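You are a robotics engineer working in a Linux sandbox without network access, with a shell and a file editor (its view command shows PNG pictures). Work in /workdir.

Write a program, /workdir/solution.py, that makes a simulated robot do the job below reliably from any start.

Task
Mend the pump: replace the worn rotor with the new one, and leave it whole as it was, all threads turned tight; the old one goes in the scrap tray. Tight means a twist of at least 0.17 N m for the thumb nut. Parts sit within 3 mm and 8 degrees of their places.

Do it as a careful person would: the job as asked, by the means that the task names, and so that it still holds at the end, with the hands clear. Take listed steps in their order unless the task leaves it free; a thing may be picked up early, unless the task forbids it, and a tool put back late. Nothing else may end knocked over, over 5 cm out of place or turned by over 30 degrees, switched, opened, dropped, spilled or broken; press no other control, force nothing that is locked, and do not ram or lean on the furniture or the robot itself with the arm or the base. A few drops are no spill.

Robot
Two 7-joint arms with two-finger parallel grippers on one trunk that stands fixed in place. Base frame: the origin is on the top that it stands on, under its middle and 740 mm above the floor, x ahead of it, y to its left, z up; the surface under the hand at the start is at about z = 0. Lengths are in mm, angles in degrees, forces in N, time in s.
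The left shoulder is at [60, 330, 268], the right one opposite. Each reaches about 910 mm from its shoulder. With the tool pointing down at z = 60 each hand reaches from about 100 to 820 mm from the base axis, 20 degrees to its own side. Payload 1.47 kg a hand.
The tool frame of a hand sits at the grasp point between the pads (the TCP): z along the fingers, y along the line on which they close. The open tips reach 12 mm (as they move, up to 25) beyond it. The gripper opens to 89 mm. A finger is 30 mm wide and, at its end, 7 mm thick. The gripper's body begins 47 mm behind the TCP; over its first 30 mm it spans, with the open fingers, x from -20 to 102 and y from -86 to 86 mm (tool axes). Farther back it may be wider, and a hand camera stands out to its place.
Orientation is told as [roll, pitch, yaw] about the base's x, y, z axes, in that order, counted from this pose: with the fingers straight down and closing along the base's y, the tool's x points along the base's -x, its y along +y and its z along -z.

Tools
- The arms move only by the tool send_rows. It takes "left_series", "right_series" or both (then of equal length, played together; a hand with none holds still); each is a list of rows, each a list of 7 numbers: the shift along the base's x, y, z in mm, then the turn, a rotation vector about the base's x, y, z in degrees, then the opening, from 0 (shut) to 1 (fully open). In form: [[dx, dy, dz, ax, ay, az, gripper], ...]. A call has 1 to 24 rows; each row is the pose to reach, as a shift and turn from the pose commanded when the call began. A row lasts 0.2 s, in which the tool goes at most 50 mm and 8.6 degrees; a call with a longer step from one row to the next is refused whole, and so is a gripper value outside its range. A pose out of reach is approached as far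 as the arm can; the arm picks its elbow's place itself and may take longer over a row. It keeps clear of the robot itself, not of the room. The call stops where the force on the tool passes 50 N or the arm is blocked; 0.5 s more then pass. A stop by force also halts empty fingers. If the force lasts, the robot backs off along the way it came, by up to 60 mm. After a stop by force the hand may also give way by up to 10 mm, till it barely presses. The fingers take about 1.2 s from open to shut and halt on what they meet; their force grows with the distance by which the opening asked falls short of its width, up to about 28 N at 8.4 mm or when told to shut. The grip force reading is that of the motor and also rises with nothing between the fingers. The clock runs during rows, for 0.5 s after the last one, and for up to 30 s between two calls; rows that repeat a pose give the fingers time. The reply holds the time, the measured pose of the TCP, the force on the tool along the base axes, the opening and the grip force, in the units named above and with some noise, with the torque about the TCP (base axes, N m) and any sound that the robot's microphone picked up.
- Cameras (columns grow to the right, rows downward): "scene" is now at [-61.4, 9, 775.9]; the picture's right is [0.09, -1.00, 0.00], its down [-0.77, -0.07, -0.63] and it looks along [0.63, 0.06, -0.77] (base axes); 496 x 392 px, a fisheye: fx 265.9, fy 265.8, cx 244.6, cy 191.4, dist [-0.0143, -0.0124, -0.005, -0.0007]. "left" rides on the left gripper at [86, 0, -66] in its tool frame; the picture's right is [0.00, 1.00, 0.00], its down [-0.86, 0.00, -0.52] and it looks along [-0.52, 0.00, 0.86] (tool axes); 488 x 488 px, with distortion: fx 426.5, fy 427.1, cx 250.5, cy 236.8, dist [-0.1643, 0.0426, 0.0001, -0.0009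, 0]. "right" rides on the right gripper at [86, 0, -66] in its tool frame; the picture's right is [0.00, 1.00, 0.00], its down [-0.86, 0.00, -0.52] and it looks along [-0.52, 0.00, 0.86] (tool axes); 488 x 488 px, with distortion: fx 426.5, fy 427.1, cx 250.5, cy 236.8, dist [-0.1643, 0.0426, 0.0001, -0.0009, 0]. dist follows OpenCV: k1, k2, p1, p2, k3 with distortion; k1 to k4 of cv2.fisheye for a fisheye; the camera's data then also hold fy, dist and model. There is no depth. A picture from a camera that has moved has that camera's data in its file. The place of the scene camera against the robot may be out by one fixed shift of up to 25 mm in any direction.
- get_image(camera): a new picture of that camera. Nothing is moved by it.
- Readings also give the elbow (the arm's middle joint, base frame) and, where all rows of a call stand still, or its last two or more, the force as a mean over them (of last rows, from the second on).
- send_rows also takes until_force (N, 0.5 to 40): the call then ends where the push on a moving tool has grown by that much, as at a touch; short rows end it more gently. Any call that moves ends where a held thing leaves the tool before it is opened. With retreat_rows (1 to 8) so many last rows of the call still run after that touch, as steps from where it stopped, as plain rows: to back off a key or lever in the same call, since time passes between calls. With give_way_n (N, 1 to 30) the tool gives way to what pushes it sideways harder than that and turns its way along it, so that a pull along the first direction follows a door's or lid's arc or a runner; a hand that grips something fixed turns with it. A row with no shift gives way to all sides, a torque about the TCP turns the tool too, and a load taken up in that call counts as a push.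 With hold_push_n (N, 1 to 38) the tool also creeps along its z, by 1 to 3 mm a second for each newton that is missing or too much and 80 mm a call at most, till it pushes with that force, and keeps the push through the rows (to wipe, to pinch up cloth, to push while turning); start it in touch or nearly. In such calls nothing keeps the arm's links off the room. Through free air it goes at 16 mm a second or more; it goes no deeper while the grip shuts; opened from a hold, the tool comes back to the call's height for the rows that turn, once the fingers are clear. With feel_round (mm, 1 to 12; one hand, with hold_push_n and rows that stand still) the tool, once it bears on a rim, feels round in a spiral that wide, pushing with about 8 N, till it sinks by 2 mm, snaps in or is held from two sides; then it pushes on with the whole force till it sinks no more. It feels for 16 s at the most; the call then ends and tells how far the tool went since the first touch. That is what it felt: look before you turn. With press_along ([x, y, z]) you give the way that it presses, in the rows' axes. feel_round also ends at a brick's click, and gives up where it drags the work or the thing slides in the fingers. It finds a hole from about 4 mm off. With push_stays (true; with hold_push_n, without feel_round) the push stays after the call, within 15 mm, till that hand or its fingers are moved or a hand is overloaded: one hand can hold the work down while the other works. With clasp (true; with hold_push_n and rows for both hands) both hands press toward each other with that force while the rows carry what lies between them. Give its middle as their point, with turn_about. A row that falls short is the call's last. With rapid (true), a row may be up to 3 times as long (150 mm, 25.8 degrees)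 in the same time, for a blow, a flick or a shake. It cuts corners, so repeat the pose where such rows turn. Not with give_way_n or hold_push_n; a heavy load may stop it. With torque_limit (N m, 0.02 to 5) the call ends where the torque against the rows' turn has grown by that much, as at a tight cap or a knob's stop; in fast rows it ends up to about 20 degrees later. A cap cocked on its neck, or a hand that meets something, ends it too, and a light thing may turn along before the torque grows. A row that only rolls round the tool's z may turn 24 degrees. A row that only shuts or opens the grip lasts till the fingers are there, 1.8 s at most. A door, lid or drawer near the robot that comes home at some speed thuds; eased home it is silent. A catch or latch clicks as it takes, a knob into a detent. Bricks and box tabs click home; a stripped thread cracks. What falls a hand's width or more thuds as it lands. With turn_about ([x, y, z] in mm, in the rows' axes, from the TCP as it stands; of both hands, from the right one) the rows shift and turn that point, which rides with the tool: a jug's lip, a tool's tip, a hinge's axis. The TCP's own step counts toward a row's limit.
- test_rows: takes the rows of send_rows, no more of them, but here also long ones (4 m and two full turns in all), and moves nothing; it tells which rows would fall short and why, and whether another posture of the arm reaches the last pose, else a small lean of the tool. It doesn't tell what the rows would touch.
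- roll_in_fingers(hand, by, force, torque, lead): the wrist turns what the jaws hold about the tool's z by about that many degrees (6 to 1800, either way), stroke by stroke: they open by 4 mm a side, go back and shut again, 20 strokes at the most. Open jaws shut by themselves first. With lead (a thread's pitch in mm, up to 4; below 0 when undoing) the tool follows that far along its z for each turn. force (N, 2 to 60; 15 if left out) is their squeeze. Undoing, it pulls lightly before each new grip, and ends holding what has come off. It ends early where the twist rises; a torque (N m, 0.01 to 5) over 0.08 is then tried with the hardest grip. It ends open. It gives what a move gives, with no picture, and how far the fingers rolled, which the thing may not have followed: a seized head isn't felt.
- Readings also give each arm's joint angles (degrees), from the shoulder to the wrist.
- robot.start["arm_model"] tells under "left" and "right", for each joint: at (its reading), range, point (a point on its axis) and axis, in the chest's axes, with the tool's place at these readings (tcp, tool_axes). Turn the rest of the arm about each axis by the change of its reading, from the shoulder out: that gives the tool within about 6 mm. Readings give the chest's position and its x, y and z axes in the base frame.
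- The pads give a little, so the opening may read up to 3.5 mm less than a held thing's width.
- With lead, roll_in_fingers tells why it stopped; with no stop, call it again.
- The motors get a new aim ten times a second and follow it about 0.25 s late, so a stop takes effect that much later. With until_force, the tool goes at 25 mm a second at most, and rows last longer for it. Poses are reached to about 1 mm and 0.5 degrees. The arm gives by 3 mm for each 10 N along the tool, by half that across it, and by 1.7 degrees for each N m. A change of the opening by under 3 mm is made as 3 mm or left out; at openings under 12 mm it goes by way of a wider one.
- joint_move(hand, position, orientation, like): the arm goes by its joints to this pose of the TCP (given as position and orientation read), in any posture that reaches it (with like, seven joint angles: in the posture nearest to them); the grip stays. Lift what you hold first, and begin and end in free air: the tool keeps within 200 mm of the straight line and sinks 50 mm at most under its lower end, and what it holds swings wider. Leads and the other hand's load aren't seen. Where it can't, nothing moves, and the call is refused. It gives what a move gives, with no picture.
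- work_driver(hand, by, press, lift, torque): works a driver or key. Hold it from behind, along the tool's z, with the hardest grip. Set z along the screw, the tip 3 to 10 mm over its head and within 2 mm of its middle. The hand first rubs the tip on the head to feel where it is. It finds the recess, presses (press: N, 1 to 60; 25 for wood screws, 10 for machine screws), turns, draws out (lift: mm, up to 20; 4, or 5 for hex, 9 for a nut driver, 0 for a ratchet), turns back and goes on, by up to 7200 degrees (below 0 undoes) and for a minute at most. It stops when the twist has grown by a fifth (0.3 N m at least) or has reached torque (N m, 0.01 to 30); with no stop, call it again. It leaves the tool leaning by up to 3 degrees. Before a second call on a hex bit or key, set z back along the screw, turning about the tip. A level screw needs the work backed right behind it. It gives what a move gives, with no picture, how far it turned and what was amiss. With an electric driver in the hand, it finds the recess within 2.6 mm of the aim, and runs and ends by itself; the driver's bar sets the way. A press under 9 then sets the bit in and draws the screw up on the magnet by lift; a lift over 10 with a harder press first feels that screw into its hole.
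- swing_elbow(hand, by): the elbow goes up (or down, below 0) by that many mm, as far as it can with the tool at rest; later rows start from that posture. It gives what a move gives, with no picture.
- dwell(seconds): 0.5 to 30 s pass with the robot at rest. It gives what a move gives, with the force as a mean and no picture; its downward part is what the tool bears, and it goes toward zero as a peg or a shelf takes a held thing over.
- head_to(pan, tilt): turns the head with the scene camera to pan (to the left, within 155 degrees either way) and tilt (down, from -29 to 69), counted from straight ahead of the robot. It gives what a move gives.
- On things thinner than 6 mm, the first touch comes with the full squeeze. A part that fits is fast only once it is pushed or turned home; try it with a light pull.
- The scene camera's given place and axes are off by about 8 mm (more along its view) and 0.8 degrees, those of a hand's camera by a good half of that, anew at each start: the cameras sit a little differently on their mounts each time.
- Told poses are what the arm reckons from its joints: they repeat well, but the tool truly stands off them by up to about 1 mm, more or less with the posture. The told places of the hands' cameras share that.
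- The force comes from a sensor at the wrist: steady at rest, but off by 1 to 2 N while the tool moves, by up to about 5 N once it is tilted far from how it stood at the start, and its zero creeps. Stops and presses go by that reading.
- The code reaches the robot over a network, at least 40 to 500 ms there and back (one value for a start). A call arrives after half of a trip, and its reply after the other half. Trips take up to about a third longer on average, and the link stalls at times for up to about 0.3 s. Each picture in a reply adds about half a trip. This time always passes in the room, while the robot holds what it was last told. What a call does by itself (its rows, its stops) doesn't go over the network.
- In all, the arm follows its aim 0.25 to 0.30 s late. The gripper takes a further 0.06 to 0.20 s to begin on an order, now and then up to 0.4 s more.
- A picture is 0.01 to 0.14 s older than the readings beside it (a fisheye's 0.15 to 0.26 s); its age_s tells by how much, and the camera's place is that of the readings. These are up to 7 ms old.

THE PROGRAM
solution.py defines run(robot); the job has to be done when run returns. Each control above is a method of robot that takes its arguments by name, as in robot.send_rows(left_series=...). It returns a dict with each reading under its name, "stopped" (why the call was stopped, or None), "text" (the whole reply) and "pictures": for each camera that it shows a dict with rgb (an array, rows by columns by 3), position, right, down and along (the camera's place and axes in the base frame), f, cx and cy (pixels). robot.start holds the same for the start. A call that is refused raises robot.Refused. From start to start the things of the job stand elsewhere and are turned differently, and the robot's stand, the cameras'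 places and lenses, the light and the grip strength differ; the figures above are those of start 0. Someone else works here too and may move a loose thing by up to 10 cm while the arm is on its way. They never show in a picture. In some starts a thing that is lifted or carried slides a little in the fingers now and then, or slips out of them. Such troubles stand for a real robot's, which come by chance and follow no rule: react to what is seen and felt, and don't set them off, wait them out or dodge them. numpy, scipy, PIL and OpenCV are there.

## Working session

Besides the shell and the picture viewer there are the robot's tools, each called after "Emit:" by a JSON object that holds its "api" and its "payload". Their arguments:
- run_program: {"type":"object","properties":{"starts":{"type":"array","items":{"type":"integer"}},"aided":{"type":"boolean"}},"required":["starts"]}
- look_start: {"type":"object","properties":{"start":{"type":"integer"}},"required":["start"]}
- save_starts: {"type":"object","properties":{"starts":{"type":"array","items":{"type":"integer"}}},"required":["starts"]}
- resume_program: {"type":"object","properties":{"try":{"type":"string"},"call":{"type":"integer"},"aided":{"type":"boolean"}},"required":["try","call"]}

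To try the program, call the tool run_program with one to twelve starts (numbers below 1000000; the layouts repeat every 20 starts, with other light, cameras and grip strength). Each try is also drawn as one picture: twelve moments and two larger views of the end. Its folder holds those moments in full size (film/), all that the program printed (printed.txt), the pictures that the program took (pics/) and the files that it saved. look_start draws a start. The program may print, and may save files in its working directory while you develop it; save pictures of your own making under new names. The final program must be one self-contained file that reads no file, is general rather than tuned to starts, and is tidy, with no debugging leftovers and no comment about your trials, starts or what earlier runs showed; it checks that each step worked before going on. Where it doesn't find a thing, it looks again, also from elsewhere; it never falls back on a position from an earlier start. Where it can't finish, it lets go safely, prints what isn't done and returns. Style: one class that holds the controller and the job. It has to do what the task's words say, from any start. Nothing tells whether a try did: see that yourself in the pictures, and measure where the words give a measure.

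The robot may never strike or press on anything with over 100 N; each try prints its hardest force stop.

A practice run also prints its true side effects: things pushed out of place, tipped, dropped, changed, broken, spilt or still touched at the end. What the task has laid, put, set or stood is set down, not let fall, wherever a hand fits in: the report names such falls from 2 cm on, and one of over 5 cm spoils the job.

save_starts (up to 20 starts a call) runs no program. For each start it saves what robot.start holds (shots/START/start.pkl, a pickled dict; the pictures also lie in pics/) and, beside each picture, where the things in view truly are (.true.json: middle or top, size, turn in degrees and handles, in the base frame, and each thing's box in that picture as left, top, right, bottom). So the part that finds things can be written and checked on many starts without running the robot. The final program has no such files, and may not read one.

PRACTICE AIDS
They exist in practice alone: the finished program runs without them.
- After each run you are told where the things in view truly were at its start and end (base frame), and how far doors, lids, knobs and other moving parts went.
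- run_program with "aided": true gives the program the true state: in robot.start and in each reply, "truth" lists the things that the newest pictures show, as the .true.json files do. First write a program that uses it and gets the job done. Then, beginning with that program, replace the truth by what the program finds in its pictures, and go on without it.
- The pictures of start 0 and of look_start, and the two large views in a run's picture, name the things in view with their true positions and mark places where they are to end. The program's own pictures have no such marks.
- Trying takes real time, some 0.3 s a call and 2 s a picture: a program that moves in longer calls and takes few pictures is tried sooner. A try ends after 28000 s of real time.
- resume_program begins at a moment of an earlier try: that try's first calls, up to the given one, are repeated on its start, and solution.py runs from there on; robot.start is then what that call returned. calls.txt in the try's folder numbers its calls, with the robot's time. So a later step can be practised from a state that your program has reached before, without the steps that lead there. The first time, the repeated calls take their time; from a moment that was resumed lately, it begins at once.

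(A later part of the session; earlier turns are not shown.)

View /workdir/dev/a.png

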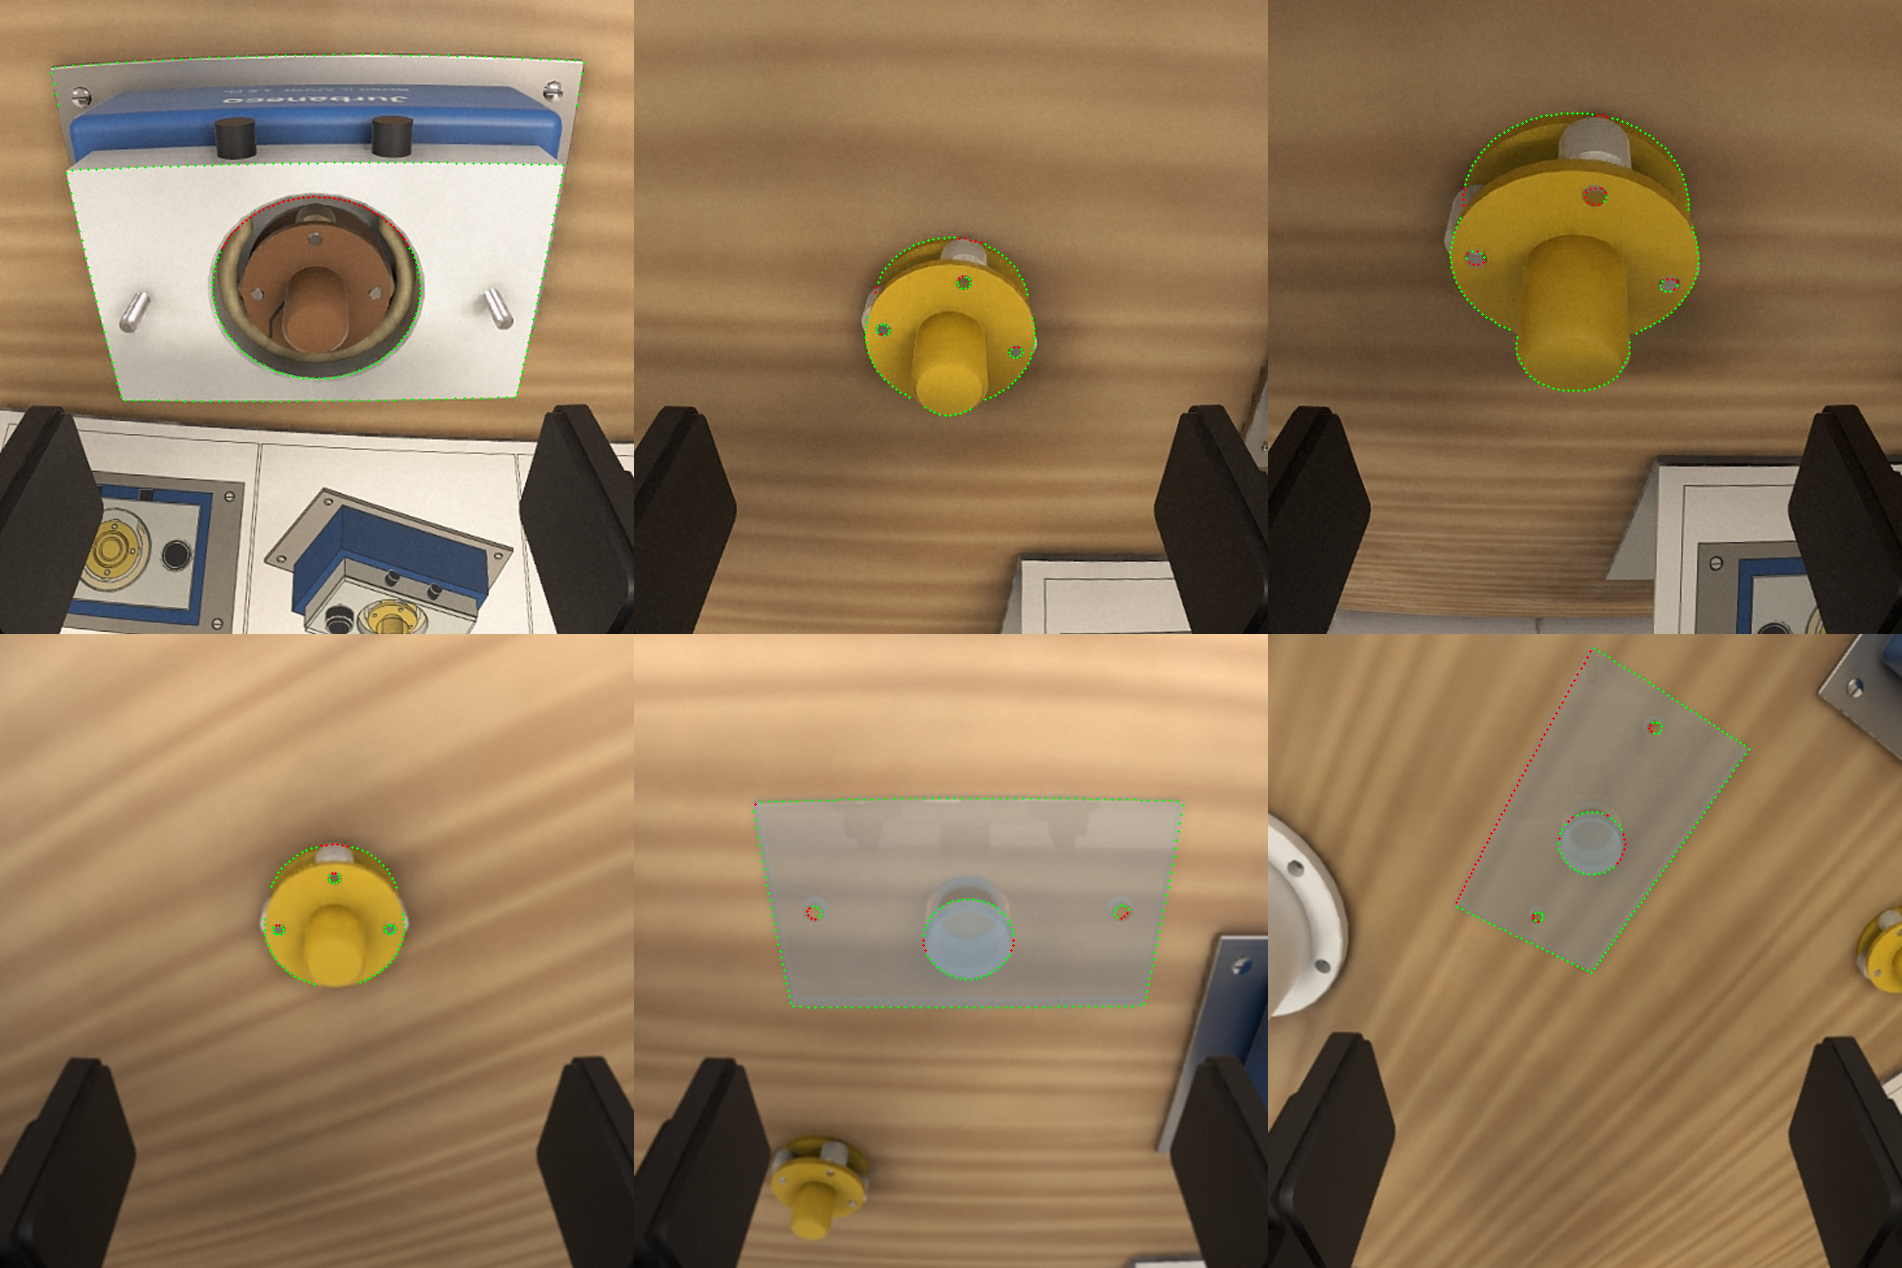

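```bash
cd /workdir; ls; ls dev runs; cat dev/base.py
```

```text
__pycache__
dev
pics
runs
shots
solution.py
start0
dev:
a.png
b.png
base.py
dims1.py
dims2.py
e1.py
e2.py
e3.py
e4.py
e5.py
m_left_0.png
m_left_1.png
m_right_0.png
m_right_1.png
m_scene_0.png
m_scene_1.png
mont.py
vis.py

runs:
002_start1
003_start0
004_start0
005_start0
006_start11
006_start15
006_start18
006_start5
007_start0
007_start16
007_start3
007_start8
import numpy as np, cv2, pickle, time
from scipy.spatial.transform import Rotation as Rot
def rpy(o): return Rot.from_euler('xyz', o, degrees=True)
class Guard:
    def __init__(s,robot,calls,secs): s._r=robot; s._n=calls; s._t=time.time()+secs
    def __getattr__(s,k):
        a=getattr(s._r,k)
        if k in('start','Refused'): return a
        s._n-=1
        if s._n<0 or time.time()>s._t: raise SystemError('budget used up')
        return a
class Base:
    def __init__(s, robot):
        s.r = robot; s.last = robot.start
        s.grip = {h: (0 if robot.start[h+'_gripper_force']>10 else min(1.0, robot.start[h+'_width']/88.7)) for h in ('left','right')}
        s.cmd={h:[s.pos(h),s.rot(h)] for h in s.grip}
    def pos(s,h): return np.array(s.last[h+'_position'],float)
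    def rot(s,h): return rpy(s.last[h+'_orientation'])
    def F(s,h): return np.array(s.last[h+'_contact_force'])
    def M(s,h): return np.array(s.last[h+'_moment'])
    def sync(s,h): s.cmd[h]=[s.pos(h),s.rot(h)]
    def take(s,r):
        if 'left_position' in r: s.last = r
        return r
    def say(s,h,tag=''):
        r=s.last
        print(tag,'t',r['time_s'],'p',r[h+'_position'],'e',np.round(s.pos(h)-s.cmd[h][0],1),'o',r[h+'_orientation'],'F',r[h+'_contact_force'],'M',r[h+'_moment'],'w',r[h+'_width'],'g',r[h+'_gripper_force'],'j1,7',r[h+'_joint angles'][0],r[h+'_joint angles'][6],'stop',r['stopped'] and r['stopped'][:75],flush=True)
    def rows(s,h,rows,**kw):
        s.grip[h]=rows[-1][6]
        r=s.take(s.r.send_rows(**{h+'_series':[[float(v) for v in r] for r in rows]},**kw))
        p,R=s.cmd[h]; d=np.array(rows[-1][:3],float); w=np.array(rows[-1][3:6],float)
        if kw.get('hold_push_n') or kw.get('give_way_n'): s.sync(h)
        elif r['stopped']:
            if np.linalg.norm(w)>3:
                a=w/np.linalg.norm(w); got=(s.rot(h)*R.inv()).as_rotvec(degrees=True)@a
                if got<-20: got+=360
                k=got/np.linalg.norm(w)
            else: k=(s.pos(h)-p)@d/max(d@d,1e-9)
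            s.cmd[h]=[p+k*d,Rot.from_rotvec(k*w,degrees=True)*R]
        else: s.cmd[h]=[p+d,Rot.from_rotvec(w,degrees=True)*R]
        return r
    def move(s,h,p=None,o=None,g=None,step=40,turn=8,hold=0,**kw):
        g = s.grip[h] if g is None else g
        for _ in range(6):
            d = np.zeros(3) if p is None else np.array(p,float)-s.cmd[h][0]
            w = np.zeros(3) if o is None else (rpy(o)*s.cmd[h][1].inv()).as_rotvec(degrees=True)
            n = int(max(1,np.ceil(np.linalg.norm(d)/step),np.ceil(np.linalg.norm(w)/turn)))
            m = min(n,24-hold)
            rows=[[*(d*(i+1)/n),*(w*(i+1)/n),g] for i in range(m)]
            rows+= [rows[-1]]*hold
            r=s.rows(h,rows,**kw)
            if m==n or r['stopped']: break
        return r
    def by(s,h,d,**kw): return s.move(h,s.cmd[h][0]+d,**kw)
    def roll(s,h,deg,dz=0,g=None,pre=None,step=24,**kw):
        g = s.grip[h] if g is None else g
        n=int(np.ceil(abs(deg)/step))
        rows=([[0]*6+[g]] if g!=s.grip[h] else [])+[[0,0,dz*(i+1)/n,0,0,deg*(i+1)/n,g] for i in range(n)]
        return s.rows(h,rows,**kw)
    def pic(s,c,name):
        r=s.r.get_image(camera=c)
        p=r['pictures'][c]
        if c!='scene': p['tcp']=s.pos(c); p['ori']=s.last[c+'_orientation']; p['width']=s.last[c+'_width']
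        p['truth']=r.get('truth')
        pickle.dump(p,open(name+'.pkl','wb'))
        cv2.imwrite(name+'.png',p['rgb'][:,:,::-1])
        return r
    def truth(s,names=None,cam='scene',name=None):
        r=s.pic(cam,name) if name else s.r.get_image(camera=cam)
        t=r['truth']
        for x in t:
            if 'centre' in x and (names is None or any(n in x['name'] for n in names)): print('   T',x['name'],x['centre'],'yaw',x['yaw'],'tilt',x['tilt'],x['foot_top_z'])
        return t
    def tail(s):
        L=s.last['text'].split('\n')
        print('   >>',[l for l in L if not l.startswith(('left','right','chest','head','time_s'))])
```

```bash
cd /workdir; cat dev/vis.py; cat dev/dims2.py
```

```text
import cv2, numpy as np, pickle, glob
from scipy.spatial.transform import Rotation

def ring(radius, z, x=0.0, y=0.0, n=40):
    a = np.linspace(0, 2*np.pi, n, endpoint=False)
    return np.c_[x + radius*np.cos(a), y + radius*np.sin(a), np.full(n, float(z))]
def slab(hx, hy, z0, z1):
    return np.array([[x, y, z] for x in (-hx, hx) for y in (-hy, hy) for z in (z0, z1)], float)
def pose(p=(0,0,0), rpy=(0,0,0)):
    T = np.eye(4); T[:3,:3] = Rotation.from_euler('xyz', rpy, degrees=True).as_matrix(); T[:3,3] = p; return T
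def apply(T, X): return X @ T[:3,:3].T + T[:3,3]
def project(view, X):
    xy = X[:, :2] / np.maximum(X[:, 2:], 1e-3)
    r2 = (xy**2).sum(1); k = view['dist']
    if view['model'] == 'fisheye':
        r = np.sqrt(r2) + 1e-9; a = np.arctan(r)
        xy = xy * (a*(1 + k[0]*a**2 + k[1]*a**4 + k[2]*a**6 + k[3]*a**8) / r)[:, None]
    else:
        x, y = xy.T
        xy = xy * (1 + k[0]*r2 + k[1]*r2**2 + k[4]*r2**3)[:, None] + np.c_[2*k[2]*x*y + k[3]*(r2 + 2*x*x), k[2]*(r2 + 2*y*y) + 2*k[3]*x*y]
    return xy * [view['f'], view['fy']] + [view['cx'], view['cy']]
def load(f):
    v = pickle.load(open(f,'rb'))
    T = np.eye(4); T[:3,:3] = Rotation.from_matrix(np.array([v['right'], v['down'], v['along']]).T).as_matrix(); T[:3,3] = v['position']
    v['told'] = T; v['file']=f
    rgb = v['rgb'].astype(np.float32)
    r,g,b = cv2.split(cv2.GaussianBlur(rgb,(0,0),0.8))
    wood = (r > 1.12*g) & (r < 1.55*g) & (b > 0.45*g) & (b < 0.82*g) & (g > 40)
    R,G,B = (np.median(c[wood]) for c in (r,g,b))
    v['wood']=(R,G,B,wood.mean())
    v['ch'] = {'light': (r+2*g+b)/(R+2*G+B), 'blue': b/B - g/G, 'red': r/R - g/G}
    return v
def sample(img, P):
    return cv2.remap(img, P[...,0].astype(np.float32), P[...,1].astype(np.float32), cv2.INTER_LINEAR, borderMode=cv2.BORDER_REPLICATE)
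def hull(X):
    xy = (X[:,:2]/np.maximum(X[:,2:],1.0)).astype(np.float32)
    return cv2.convexHull(xy*1000, returnPoints=False).ravel(), xy
def outline(view, T, shape, gap=4.0):
    H = {k: hull(apply(T, s[0])) for k, s in shape.items()}
    out=[]
    for k,(V,ch,sign,hid) in shape.items():
        if ch is None: continue
        i, xy = H[k]; j = np.roll(i,-1)
        L = np.linalg.norm(xy[j]-xy[i],axis=1)*view['f']; c = np.r_[0,np.cumsum(L)]
        s = np.linspace(0,c[-1],int(np.clip(c[-1]/gap,10,160)),endpoint=False)+1e-3
        e = np.searchsorted(c,s)-1; t=((s-c[e])/L[e])[:,None]
        a,b=i[e],j[e]
        X = apply(T, V[a]*(1-t)+V[b]*t); d=(V[b]-V[a])@T[:3,:3].T; d/=np.linalg.norm(d,axis=1)[:,None]
        P = project(view,X); D=project(view,X+0.2*d)-P; D/=np.linalg.norm(D,axis=1)[:,None]
        n=np.c_[D[:,1],-D[:,0]]
        q=X[:,:2]/X[:,2:]
        ok=(P>4).all(1)&(P<483).all(1)&(np.abs(q)<0.8).all(1)
        for o in hid:
            poly=H[o][1][H[o][0]]; ed=np.roll(poly,-1,0)-poly; ed/=np.linalg.norm(ed,axis=1)[:,None]+1e-12
            ok&=((q[:,None]-poly)*np.c_[ed[:,1],-ed[:,0]]).sum(2).max(1)*view['f']>3
        if ok.any(): out.append(dict(k=k,a=a[ok],b=b[ok],t=t[ok],P=P[ok],n=n[ok],ch=ch,sign=sign))
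    return out
def edges(view, o, reach):
    s=np.arange(-reach-1.5,reach+1.6,0.5)
    G=o['P'][:,None]+s[None,:,None]*o['n'][:,None]
    tang=np.c_[-o['n'][:,1],o['n'][:,0]][:,None]
    g=0
    for ch in o['ch']:
        prof=sum(sample(view['ch'][ch],G+u*tang) for u in (-1,0,1))/3
        d=prof[:,:-4]-prof[:,4:]
        g=g+(np.maximum(d*o['sign'],0) if o['sign'] else np.abs(d))**2
    g=np.sqrt(g); s=s[2:-2]
    peak=(g[:,1:-1]>=g[:,:-2])&(g[:,1:-1]>=g[:,2:])
    k=(g[:,1:-1]*peak*np.exp(-0.5*(s[1:-1]/reach)**2)).argmax(1)+1; r=np.arange(len(k))
    l,m,h=g[r,k-1],g[r,k],g[r,k+1]
    off=s[k]+0.5*np.clip(0.5*(l-h)/np.minimum(l-2*m+h,-1e-6),-1,1)
    return o['P']+off[:,None]*o['n'], np.clip((m-0.03)/0.1,0,1)*peak[r,k-1]
def fit(x, scene, sigma, reaches=(12,8,5,3,3,2)):
    """scene(x) -> list of (view, T cam<-obj, shape)"""
    x=np.array(x,float); x0=x.copy(); sigma=np.array(sigma,float)
    for reach in reaches:
        S=scene(x); O=[]
        for m,(v,T,sh) in enumerate(S):
            for o in outline(v,T,sh):
                o['Q'],o['w']=edges(v,o,reach); o['m']=m; O.append(o)
        w0=np.concatenate([o['w'] for o in O])
        def res(x):
            S=scene(x); r=[]
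            for o in O:
                v,T,sh=S[o['m']]; V=sh[o['k']][0]
                r.append(((project(v,apply(T,V[o['a']]*(1-o['t'])+V[o['b']]*o['t']))-o['Q'])*o['n']).sum(1))
            return np.concatenate(r)
        r=res(x); J=np.array([(res(x+0.01*e)-r)/0.01 for e in np.eye(len(x))]).T
        dx=np.zeros(len(x))
        for it in range(8):
            rr=r+J@dx; w=w0/(1+(rr/max(0.5,reach/4))**2)**2
            dx=-np.linalg.solve(J.T@(w[:,None]*J)+np.diag(1/sigma**2), J.T@(w*r)+(x-x0)/sigma**2)
        x=x+dx
    rr=r+J@dx; i=0
    for o in O: o['r']=rr[i:i+len(o['w'])]; i+=len(o['w'])
    cov=np.linalg.inv(J.T@(w[:,None]*J)+np.diag(1/sigma**2))
    return x,O,np.sqrt(np.diag(cov))
def draw(v,O,m,sc=2):
    im=cv2.resize(v['rgb'][:,:,::-1],None,fx=sc,fy=sc,interpolation=cv2.INTER_CUBIC)
    for o in O:
        if o['m']!=m: continue
        for p,r,w in zip(o['P'],o['r'],o['w']):
            cv2.circle(im,tuple(int(round(c)) for c in (p+0.5)*sc-0.5),1,(0,255,0) if abs(r)<1 and w>0.3 else (0,0,255),-1)
    return im
import sys; sys.path.insert(0,'dev')
from vis import *
np.set_printoptions(suppress=True,linewidth=200)
inv=np.linalg.inv
def coarse(v,T,sh,R=50):
    O=outline(v,T,sh); best=0
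    sft=np.mgrid[-R:R+1:2,-R:R+1:2].reshape(2,-1).T
    for o in O:
        im=cv2.GaussianBlur(v['ch'][o['ch'][0]],(0,0),1.5)
        G=o['P'][None]+sft[:,None]
        best=best+np.clip(o['sign']*(sample(im,G-3*o['n'])-sample(im,G+3*o['n'])),-0.2,0.2).sum(1)
    return sft[best.argmax()]
def opened(d):
    return {'body':(slab(50,76,2,56),None,0,[]),'head':(slab(d[0],d[1],54,74),None,0,[]),
     'stem':(np.vstack([ring(9,74),ring(9,92)]),None,0,[]),
     'top':(slab(d[0],d[1],74,74.01),['light'],1,[]),
     'rim':(ring(d[2],74),['light'],-1,['stem']),
     'plate':(slab(d[3],d[4],0,3),['blue'],1,['body','head'])}
def rotor(d):
    sh={'stem':(np.vstack([ring(d[0],d[2]),ring(d[0],d[5]),ring(d[6],36)]),['blue'],-1,['disc','foot']),
        'stem0':(np.vstack([ring(d[0],d[2]),ring(d[0],d[5]),ring(d[6],36)]),None,-1,[]),
        'disc':(np.vstack([ring(d[1],d[2]-2),ring(d[1],d[2])]),['blue'],-1,['stem0','foot']),
        'foot':(np.vstack([ring(d[1],0),ring(d[1],2)]),['blue'],-1,['stem0','disc'])}
    for i,(x,y) in enumerate(((1,0),(0,1),(-1,0),(0,-1))): sh['pin%d'%i]=(ring(d[4],d[2],x*d[3],y*d[3],12),['blue'],1,['stem0'])
    return sh
def cover(d):
    return {'plate':(slab(d[0],d[1],0,5),['blue'],1,['knob0']),'knob0':(np.vstack([ring(14,5),ring(14,25)]),None,0,[]),
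      'knob':(np.vstack([ring(d[2],d[5]),ring(d[3],25)]),['blue'],1,[]),
      'h1':(ring(d[4],2.5,0,52,12),['blue'],-1,[]),'h2':(ring(d[4],2.5,0,-52,12),['blue'],-1,[])}
D=[39,66,31.7,59.5,95, 9,22,16,17,2,34.5,8, 39,66,14,13,3.2,23]
sets=[(0,[310,0],[f'005_start0/{n}' for n in 'nocover empty0 empty1 empty2 empty3'.split()],
   [(f'003_start0/rot{n}',[305,-200,0],78) for n in (1,2,3,4)],[]),
 (3,[360,0],['007_start3/nocover','007_start3/r6'],[('007_start3/r0',[431,-259,0],-118),('007_start3/r6',[360,0,56],0)],[('007_start3/'+n,[291,-190,0],0) for n in ('c3','c4','c5')]),
 (8,[310,0],['007_start8/nocover'],[],[('007_start8/'+n,[200,-200,0],0) for n in ('c3','c4','c5')])]
L=lambda f:load('runs/'+f+'.pkl')
sets=[(s,P,[L(f) for f in a],[(L(f),p,y) for f,p,y in b],[(L(f),p,y) for f,p,y in c]) for s,P,a,b,c in sets]
X=[]
for s,P,V,_,_ in sets:
    sh=opened(D); v=V[0]
    c=coarse(v,inv(v['told'])@pose([*P,0]),sh); x0=np.zeros(9); x0[:2]=-c*170/426
    sc=lambda x:[(v,inv(v['told']@pose(x[:3],x[3:6]))@pose([P[0]+x[6],P[1]+x[7],0],[0,0,x[8]]),sh) for v in V]
    x,O,sd=fit(x0,sc,[10]*3+[1]*3+[.2,.2,.1],(24,16,12,8,5,3,3)); print(s,c,np.round(x,2)); X.append(x)
n=len(D); N=sum(len(S[3])+len(S[4]) for S in sets)
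def scene(x):
    out=[]; e=x[n+27:].reshape(-1,3); k=0
    for i,(s,P,V,Rr,C) in enumerate(sets):
        y=x[n+9*i:n+9+9*i]; M=pose(y[:3],y[3:6])
        out+=[(v,inv(v['told']@M)@pose([P[0]+y[6],P[1]+y[7],0],[0,0,y[8]]),opened(x)) for v in V]
        for items,sh in ((Rr,rotor(x[5:12])),(C,cover(x[12:18]))):
            for v,p,a in items:
                out.append((v,inv(v['told']@M)@pose(np.add(p,[*e[k,:2],0]),[0,0,a+e[k,2]]),sh)); k+=1
    return out
x,O,sd=fit(np.r_[D,np.concatenate(X),np.zeros(3*N)],scene,[5]*n+([10]*3+[1]*3+[.2,.2,.1])*3+[1,1,1]*N,(8,8,5,5,3,3,2))
print(np.round(x[:n],2),np.round(sd[:n],2)); print(np.round(x[n:n+27].reshape(-1,9),2)); print(np.round(x[n+27:].reshape(-1,3),2))
S=scene(x)
cv2.imwrite('dev/a.png',np.vstack([np.hstack([draw(S[m][0],O,m,1.3) for m in ms]) for ms in ((0,6,8),(11,14,19))]))
```

```bash
cd /workdir; cat dev/e5.py; cat dev/dims1.py; cat dev/mont.py
```

```text
def run(robot):
    robot=Guard(robot,500,1300)
    b=Base(robot); h='right'
    T={x['name']:x for x in robot.start['truth'] if 'centre' in x}
    P=np.array(T['pump cover']['centre'][:2]); N=np.array(T['new rotor']['centre'][:2])
    mode={305:'nut',371:'cover',431:'rotor',295:'nut2'}.get(int(N[0]),'nut')
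    print(mode)
    b.take(robot.joint_move(hand='left',position=[280,470,300],orientation=[0,0,0],like=[44,-71,-40,137,-39,105,-163])); b.sync('left'); b.say('left'); b.tail()
    def undo(c,v=False):
        b.move(h,[*b.cmd[h][0][:2],165]); b.move(h,[*c,165],[0,0,0],g=0.42)
        b.roll(h,-260); b.move(h,[*c,109],step=15)
        for k in range(12):
            b.roll(h,264,dz=0.59,g=0)
            if v: b.say(h,'undo %d'%k)
            if k>=7 or (v and k==2):
                z=b.cmd[h][0][2]
                r=b.by(h,[0,0,3],step=1.5,until_force=5); b.say(h,' pull')
                if not r['stopped']: break
                b.move(h,[*c,z])
            b.roll(h,-264,g=0.40)
            if v and k<2: b.say(h,'back %d'%k)
        b.by(h,[0,0,25],step=8); b.say(h,'off after %d'%(k+1))
    def put(p,zt,o=[0,0,0]):
        b.move(h,[*p,b.cmd[h][0][2]],o); b.move(h,[*p,zt+8],o)
        b.move(h,[*p,zt-10],o,step=2,until_force=3); b.say(h,'put')
        b.move(h,g=0.5); b.move(h,[*p,zt+60])
    def probe(c,z0,z1,tests,f=6):
        for dx,dy,da in tests:
            b.move(h,[c[0]+dx,c[1]+dy,z0],[0,0,da],step=10)
            b.move(h,[c[0]+dx,c[1]+dy,z1],step=2.5,until_force=f); b.say(h,'probe %s'%((dx,dy,da),))
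            b.move(h,[*b.cmd[h][0][:2],z0],step=8)
    A=P+[0,-52]; B=P+[0,52]
    if mode.startswith('nut'):
        undo(A,True); b.truth(['nut'],h,'nut_held')
        b.move(h,[*A,135],[0,0,0],g=0); b.pic(h,'nut_hover')
        put(P+[-130,-60],30); b.truth(['nut'],h,'nut_t1'); b.by(h,[0,0,50],g=1); b.pic(h,'nut_t2')
        b.move(h,[*(P+[-130,-60]),60],g=0.45); b.move(h,[*(P+[-130,-60]),30],step=10); b.move(h,g=0); b.say(h,'regrip'); b.pic(h,'nut_g')
        b.by(h,[0,0,110]); b.move(h,[*A,128]); b.truth(['nut'],h,'nut_hover2')
        if mode=='nut':
            probe(A,126,108,[(0,0,0),(0,1,0),(0,2,0),(0,3,0),(0,-2,0),(1,0,0),(2,0,0),(-2,0,0),(3,0,0),(0,5,0)])
            b.truth(['nut'],h,'nut_hover3')
        b.move(h,[*A,126]); b.move(h,[*A,108],step=2.5,until_force=4); b.say(h,'on')
        b.move(h,g=0.4); b.truth(['nut'],h,'nut_on')
        z=b.cmd[h][0][2]
        b.roll(h,4)
        for k in range(7):
            if k==0 and mode=='nut':
                b.move(h,g=0); b.by(h,[0,0,-1])
            r=b.roll(h,-264,dz=-0.59,g=0,torque_limit=0.12); b.say(h,'in %d'%k)
            if k in(0,1,3,6): b.truth(['nut'],h)
            got=264
            if r['stopped']: break
            b.roll(h,264,g=0.4)
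        if mode=='nut':
            for k in range(6):
                r=b.roll(h,-132,dz=-0.29,g=0,step=6,torque_limit=0.1); b.say(h,'slow %d'%k); b.tail()
                if r['stopped']: break
                b.roll(h,132,g=0.4)
            for k in range(22):
                b.rows(h,[[0,0,0,0,0,-4,0]]*3); b.say(h,'tight %d'%k)
                if k%5==0: b.truth(['nut'],h); b.tail()
        else:
            for k in range(3):
                r=b.take(robot.roll_in_fingers(hand=h,by=720,lead=0.8,torque=0.25)); b.sync(h); b.say(h,'builtin'); b.tail(); b.truth(['nut'],h)
                if r['stopped']: break
            b.grip[h]=0.41
            b.move(h,g=0); b.say(h)
            for k in range(8):
                b.rows(h,[[0,0,0,0,0,-2,0]]*3); b.say(h,'tight %d'%k)
            b.truth(['nut'],h)
        b.move(h,g=0.45); b.by(h,[0,0,60])
        return
    undo(A); b.move(h,None,[0,0,0]); put(P+[-130,-60],30)
    undo(B); b.move(h,None,[0,0,0]); put(P+[-130,20],30)
    b.move(h,[*(P+[-130,-20]),160],g=1); b.truth(['nut'],h,'nuts_table')
    b.move(h,[*P,160],[0,0,0],g=0.5); b.pic(h,'nonuts')
    b.move(h,[*P,108],step=12); b.move(h,g=0); b.say(h,'cover'); b.pic(h,'c1')
    b.by(h,[0,0,28],step=4,until_force=15); b.say(h); b.truth(['cover'],h,'c2')
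    if mode=='cover':
        probe(P,132,102,[(0,0,0),(0,1,0),(0,2,0),(0,3,0),(1,0,0),(2,0,0),(-2,0,0),(0,0,1),(0,0,2),(0,0,-2),(0,0,3),(0,0,5),(0,5,0)])
        b.move(h,[*P,136],[0,0,0]); b.truth(['cover'],h,'c2b')
    C=P+[0,-200] if mode=='rotor' else P+[-110,-200]
    if mode=='rotor': C=P+[-70,-190]
    put(C,34); b.truth(['cover'],h,'c3')
    b.move(h,[*C,100],g=1); b.pic(h,'c4'); b.move(h,[*C,170],[0,0,-60]); b.pic(h,'c5'); b.pic('scene','s1')
    b.move(h,[*P,160],[0,0,0]); b.pic(h,'nocover')
    b.move(h,[*P,102],g=0.4,step=12); b.move(h,g=0); b.say(h,'worn'); b.pic(h,'w1')
    b.by(h,[0,0,45],step=4,until_force=20); b.say(h); b.truth(['rotor'],h,'w2')
    if mode=='cover':
        put(P+[-20,160],46); b.pic(h,'w3'); b.by(h,[0,0,80],g=1); b.pic(h,'w4'); b.pic('scene','s2'); return
    put(P+[-20,250],50); b.by(h,[0,0,80],g=1); b.pic(h,'w4')
    yaw=(T['new rotor']['yaw']+45)%90-45
    b.move(h,[*N,190],[0,0,yaw]); b.move(h,[*N,100]); b.truth(['rotor'],h,'r0')
    b.move(h,[*N,46],g=0.4,step=12); b.move(h,g=0); b.say(h,'new'); b.pic(h,'r1')
    b.by(h,[0,0,105]); b.move(h,[*P,150],[0,0,0]); b.move(h,[*P,128]); b.truth(['rotor'],h,'r2')
    probe(P,124,96,[(0,0,0),(0,1,0),(0,2,0),(0,3,0),(1,0,0),(2,0,0),(-2,0,0),(0,0,3),(0,0,6),(0,0,10),(0,0,20),(0,0,45),(0,5,0)])
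    b.move(h,[*P,124],[0,0,0]); b.truth(['rotor'],h,'r3')
    b.move(h,[*P,96],step=2.5,until_force=6); b.say(h,'in'); b.truth(['rotor'],h,'r4')
    b.by(h,[0,0,-8],step=1,until_force=20); b.say(h,'push'); b.tail(); b.truth(['rotor'],h,'r5')
    b.by(h,[0,0,6],g=0.45); b.by(h,[0,0,50],g=1); b.truth(['rotor'],h,'r6')
import sys; sys.path.insert(0,'dev')
from vis import *
sets=[]
for s in (5,11,15,18):
    t={x['name']:x for x in pickle.load(open(f'runs/006_start{s}/truth.pkl','rb'))}
    P=t['pump cover']['centre'][:2]
    sets.append((s,'r',P,[load(f'runs/006_start{s}/r_{n}.pkl') for n in ('hi','0','90','180')]))
    if s in(5,11): sets.append((s,'l',P,[load(f'runs/006_start{s}/l_{n}.pkl') for n in ('0','90','180')]))
print([np.round(v['wood'],2) for S in sets for v in S[3][:2]])
def shape(d):
    nut=lambda y: np.vstack([ring(d[0],d[7],0,y),ring(d[0],d[1],0,y),ring(d[2],98,0,y)])
    return {'n1':(nut(-52),['light'],-1,[]),'n2':(nut(52),['light'],-1,[]),
     'knob':(np.vstack([ring(14,79),ring(14,99)]),None,0,[]),
     'body':(slab(48,74,2,56),None,0,[]),'head':(slab(40,67,54,79),None,0,[]),
     'rim':(ring(d[3],74),['light'],-1,['knob','n1','n2']),
     'plate':(slab(d[4],d[5],0,d[6]),['blue'],1,['body','head','n1','n2'])}
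d0=[12.2,94.3,9.1,31.7,59.5,95,3,83]
inv=np.linalg.inv
def coarse(v,T,sh):
    O=outline(v,T,sh); best=0
    sft=np.mgrid[-50:51:2,-50:51:2].reshape(2,-1).T
    for o in O:
        im=cv2.GaussianBlur(v['ch'][o['ch'][0]],(0,0),1.5)
        G=o['P'][None]+sft[:,None]
        best=best+np.clip(o['sign']*(sample(im,G-3*o['n'])-sample(im,G+3*o['n'])),-0.2,0.2).sum(1)
    return sft[best.argmax()]
X=[]
for s,h,P,V in sets:
    v=V[-3]; T=inv(v['told'])@pose([*P,0]); sh=shape(d0)
    c=coarse(v,T,sh); x0=np.zeros(9); x0[:2]=-c*170/426
    sc=lambda x:[(v,inv(v['told']@pose(x[:3],x[3:6]))@pose([P[0]+x[6],P[1]+x[7],0],[0,0,x[8]]),sh) for v in V]
    x,O,sd=fit(x0,sc,[10]*3+[1]*3+[10,10,5],(16,12,8,5,3,3))
    print(s,h,c,np.round(x,2),np.round(sd,2)); X.append(x)
def scene(x):
    sh=shape(x[:8]); out=[]
    for i,(s,h,P,V) in enumerate(sets):
        y=x[8+9*i:17+9*i]
        out+=[(v,inv(v['told']@pose(y[:3],y[3:6]))@pose([P[0]+y[6],P[1]+y[7],0],[0,0,y[8]]),sh) for v in V]
    return out
x,O,sd=fit(np.r_[d0,np.concatenate(X)],scene,[10]*8+([10]*3+[1]*3+[10,10,5])*len(sets),(12,8,8,5,3,3,2))
np.set_printoptions(suppress=True,linewidth=200)
print(np.round(x[:8],2),np.round(sd[:8],2)); print(np.round(x[8:].reshape(-1,9),2))
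S=scene(x)
cv2.imwrite('dev/a.png',np.vstack([np.hstack([draw(S[m][0],O,m,1.3) for m in ms]) for ms in ((1,2,3),(7,9,10))]))
for k in ('n1','n2','rim','plate'):
    r=np.concatenate([o['r'][o['w']>0.3] for o in O if o['k']==k]); print(k,len(r),np.median(r),np.median(np.abs(r)))
import sys, cv2, numpy as np
# usage: mont.py out cols scale rot files...
out=sys.argv[1]; cols=int(sys.argv[2]); sc=float(sys.argv[3]); rot=int(sys.argv[4])
ims=[]
for f in sys.argv[5:]:
    crop=None
    if '@' in f:
        f,c=f.split('@'); crop=[int(v) for v in c.split(',')]
    im=cv2.imread(f)
    if crop: im=im[crop[1]:crop[3],crop[0]:crop[2]]
    if rot: im=im[::-1,::-1]
    im=cv2.resize(im,None,fx=sc,fy=sc,interpolation=cv2.INTER_CUBIC)
    cv2.putText(im,'/'.join(f.split('/')[-3:])[-40:],(3,14),0,0.45,(0,255,0),1)
    ims.append(im)
H=max(i.shape[0] for i in ims); W=max(i.shape[1] for i in ims)
ims=[cv2.copyMakeBorder(i,0,H-i.shape[0],0,W-i.shape[1],0) for i in ims]
while len(ims)%cols: ims.append(ims[0]*0)
cv2.imwrite(out,np.vstack([np.hstack(ims[i:i+cols]) for i in range(0,len(ims),cols)]))
```

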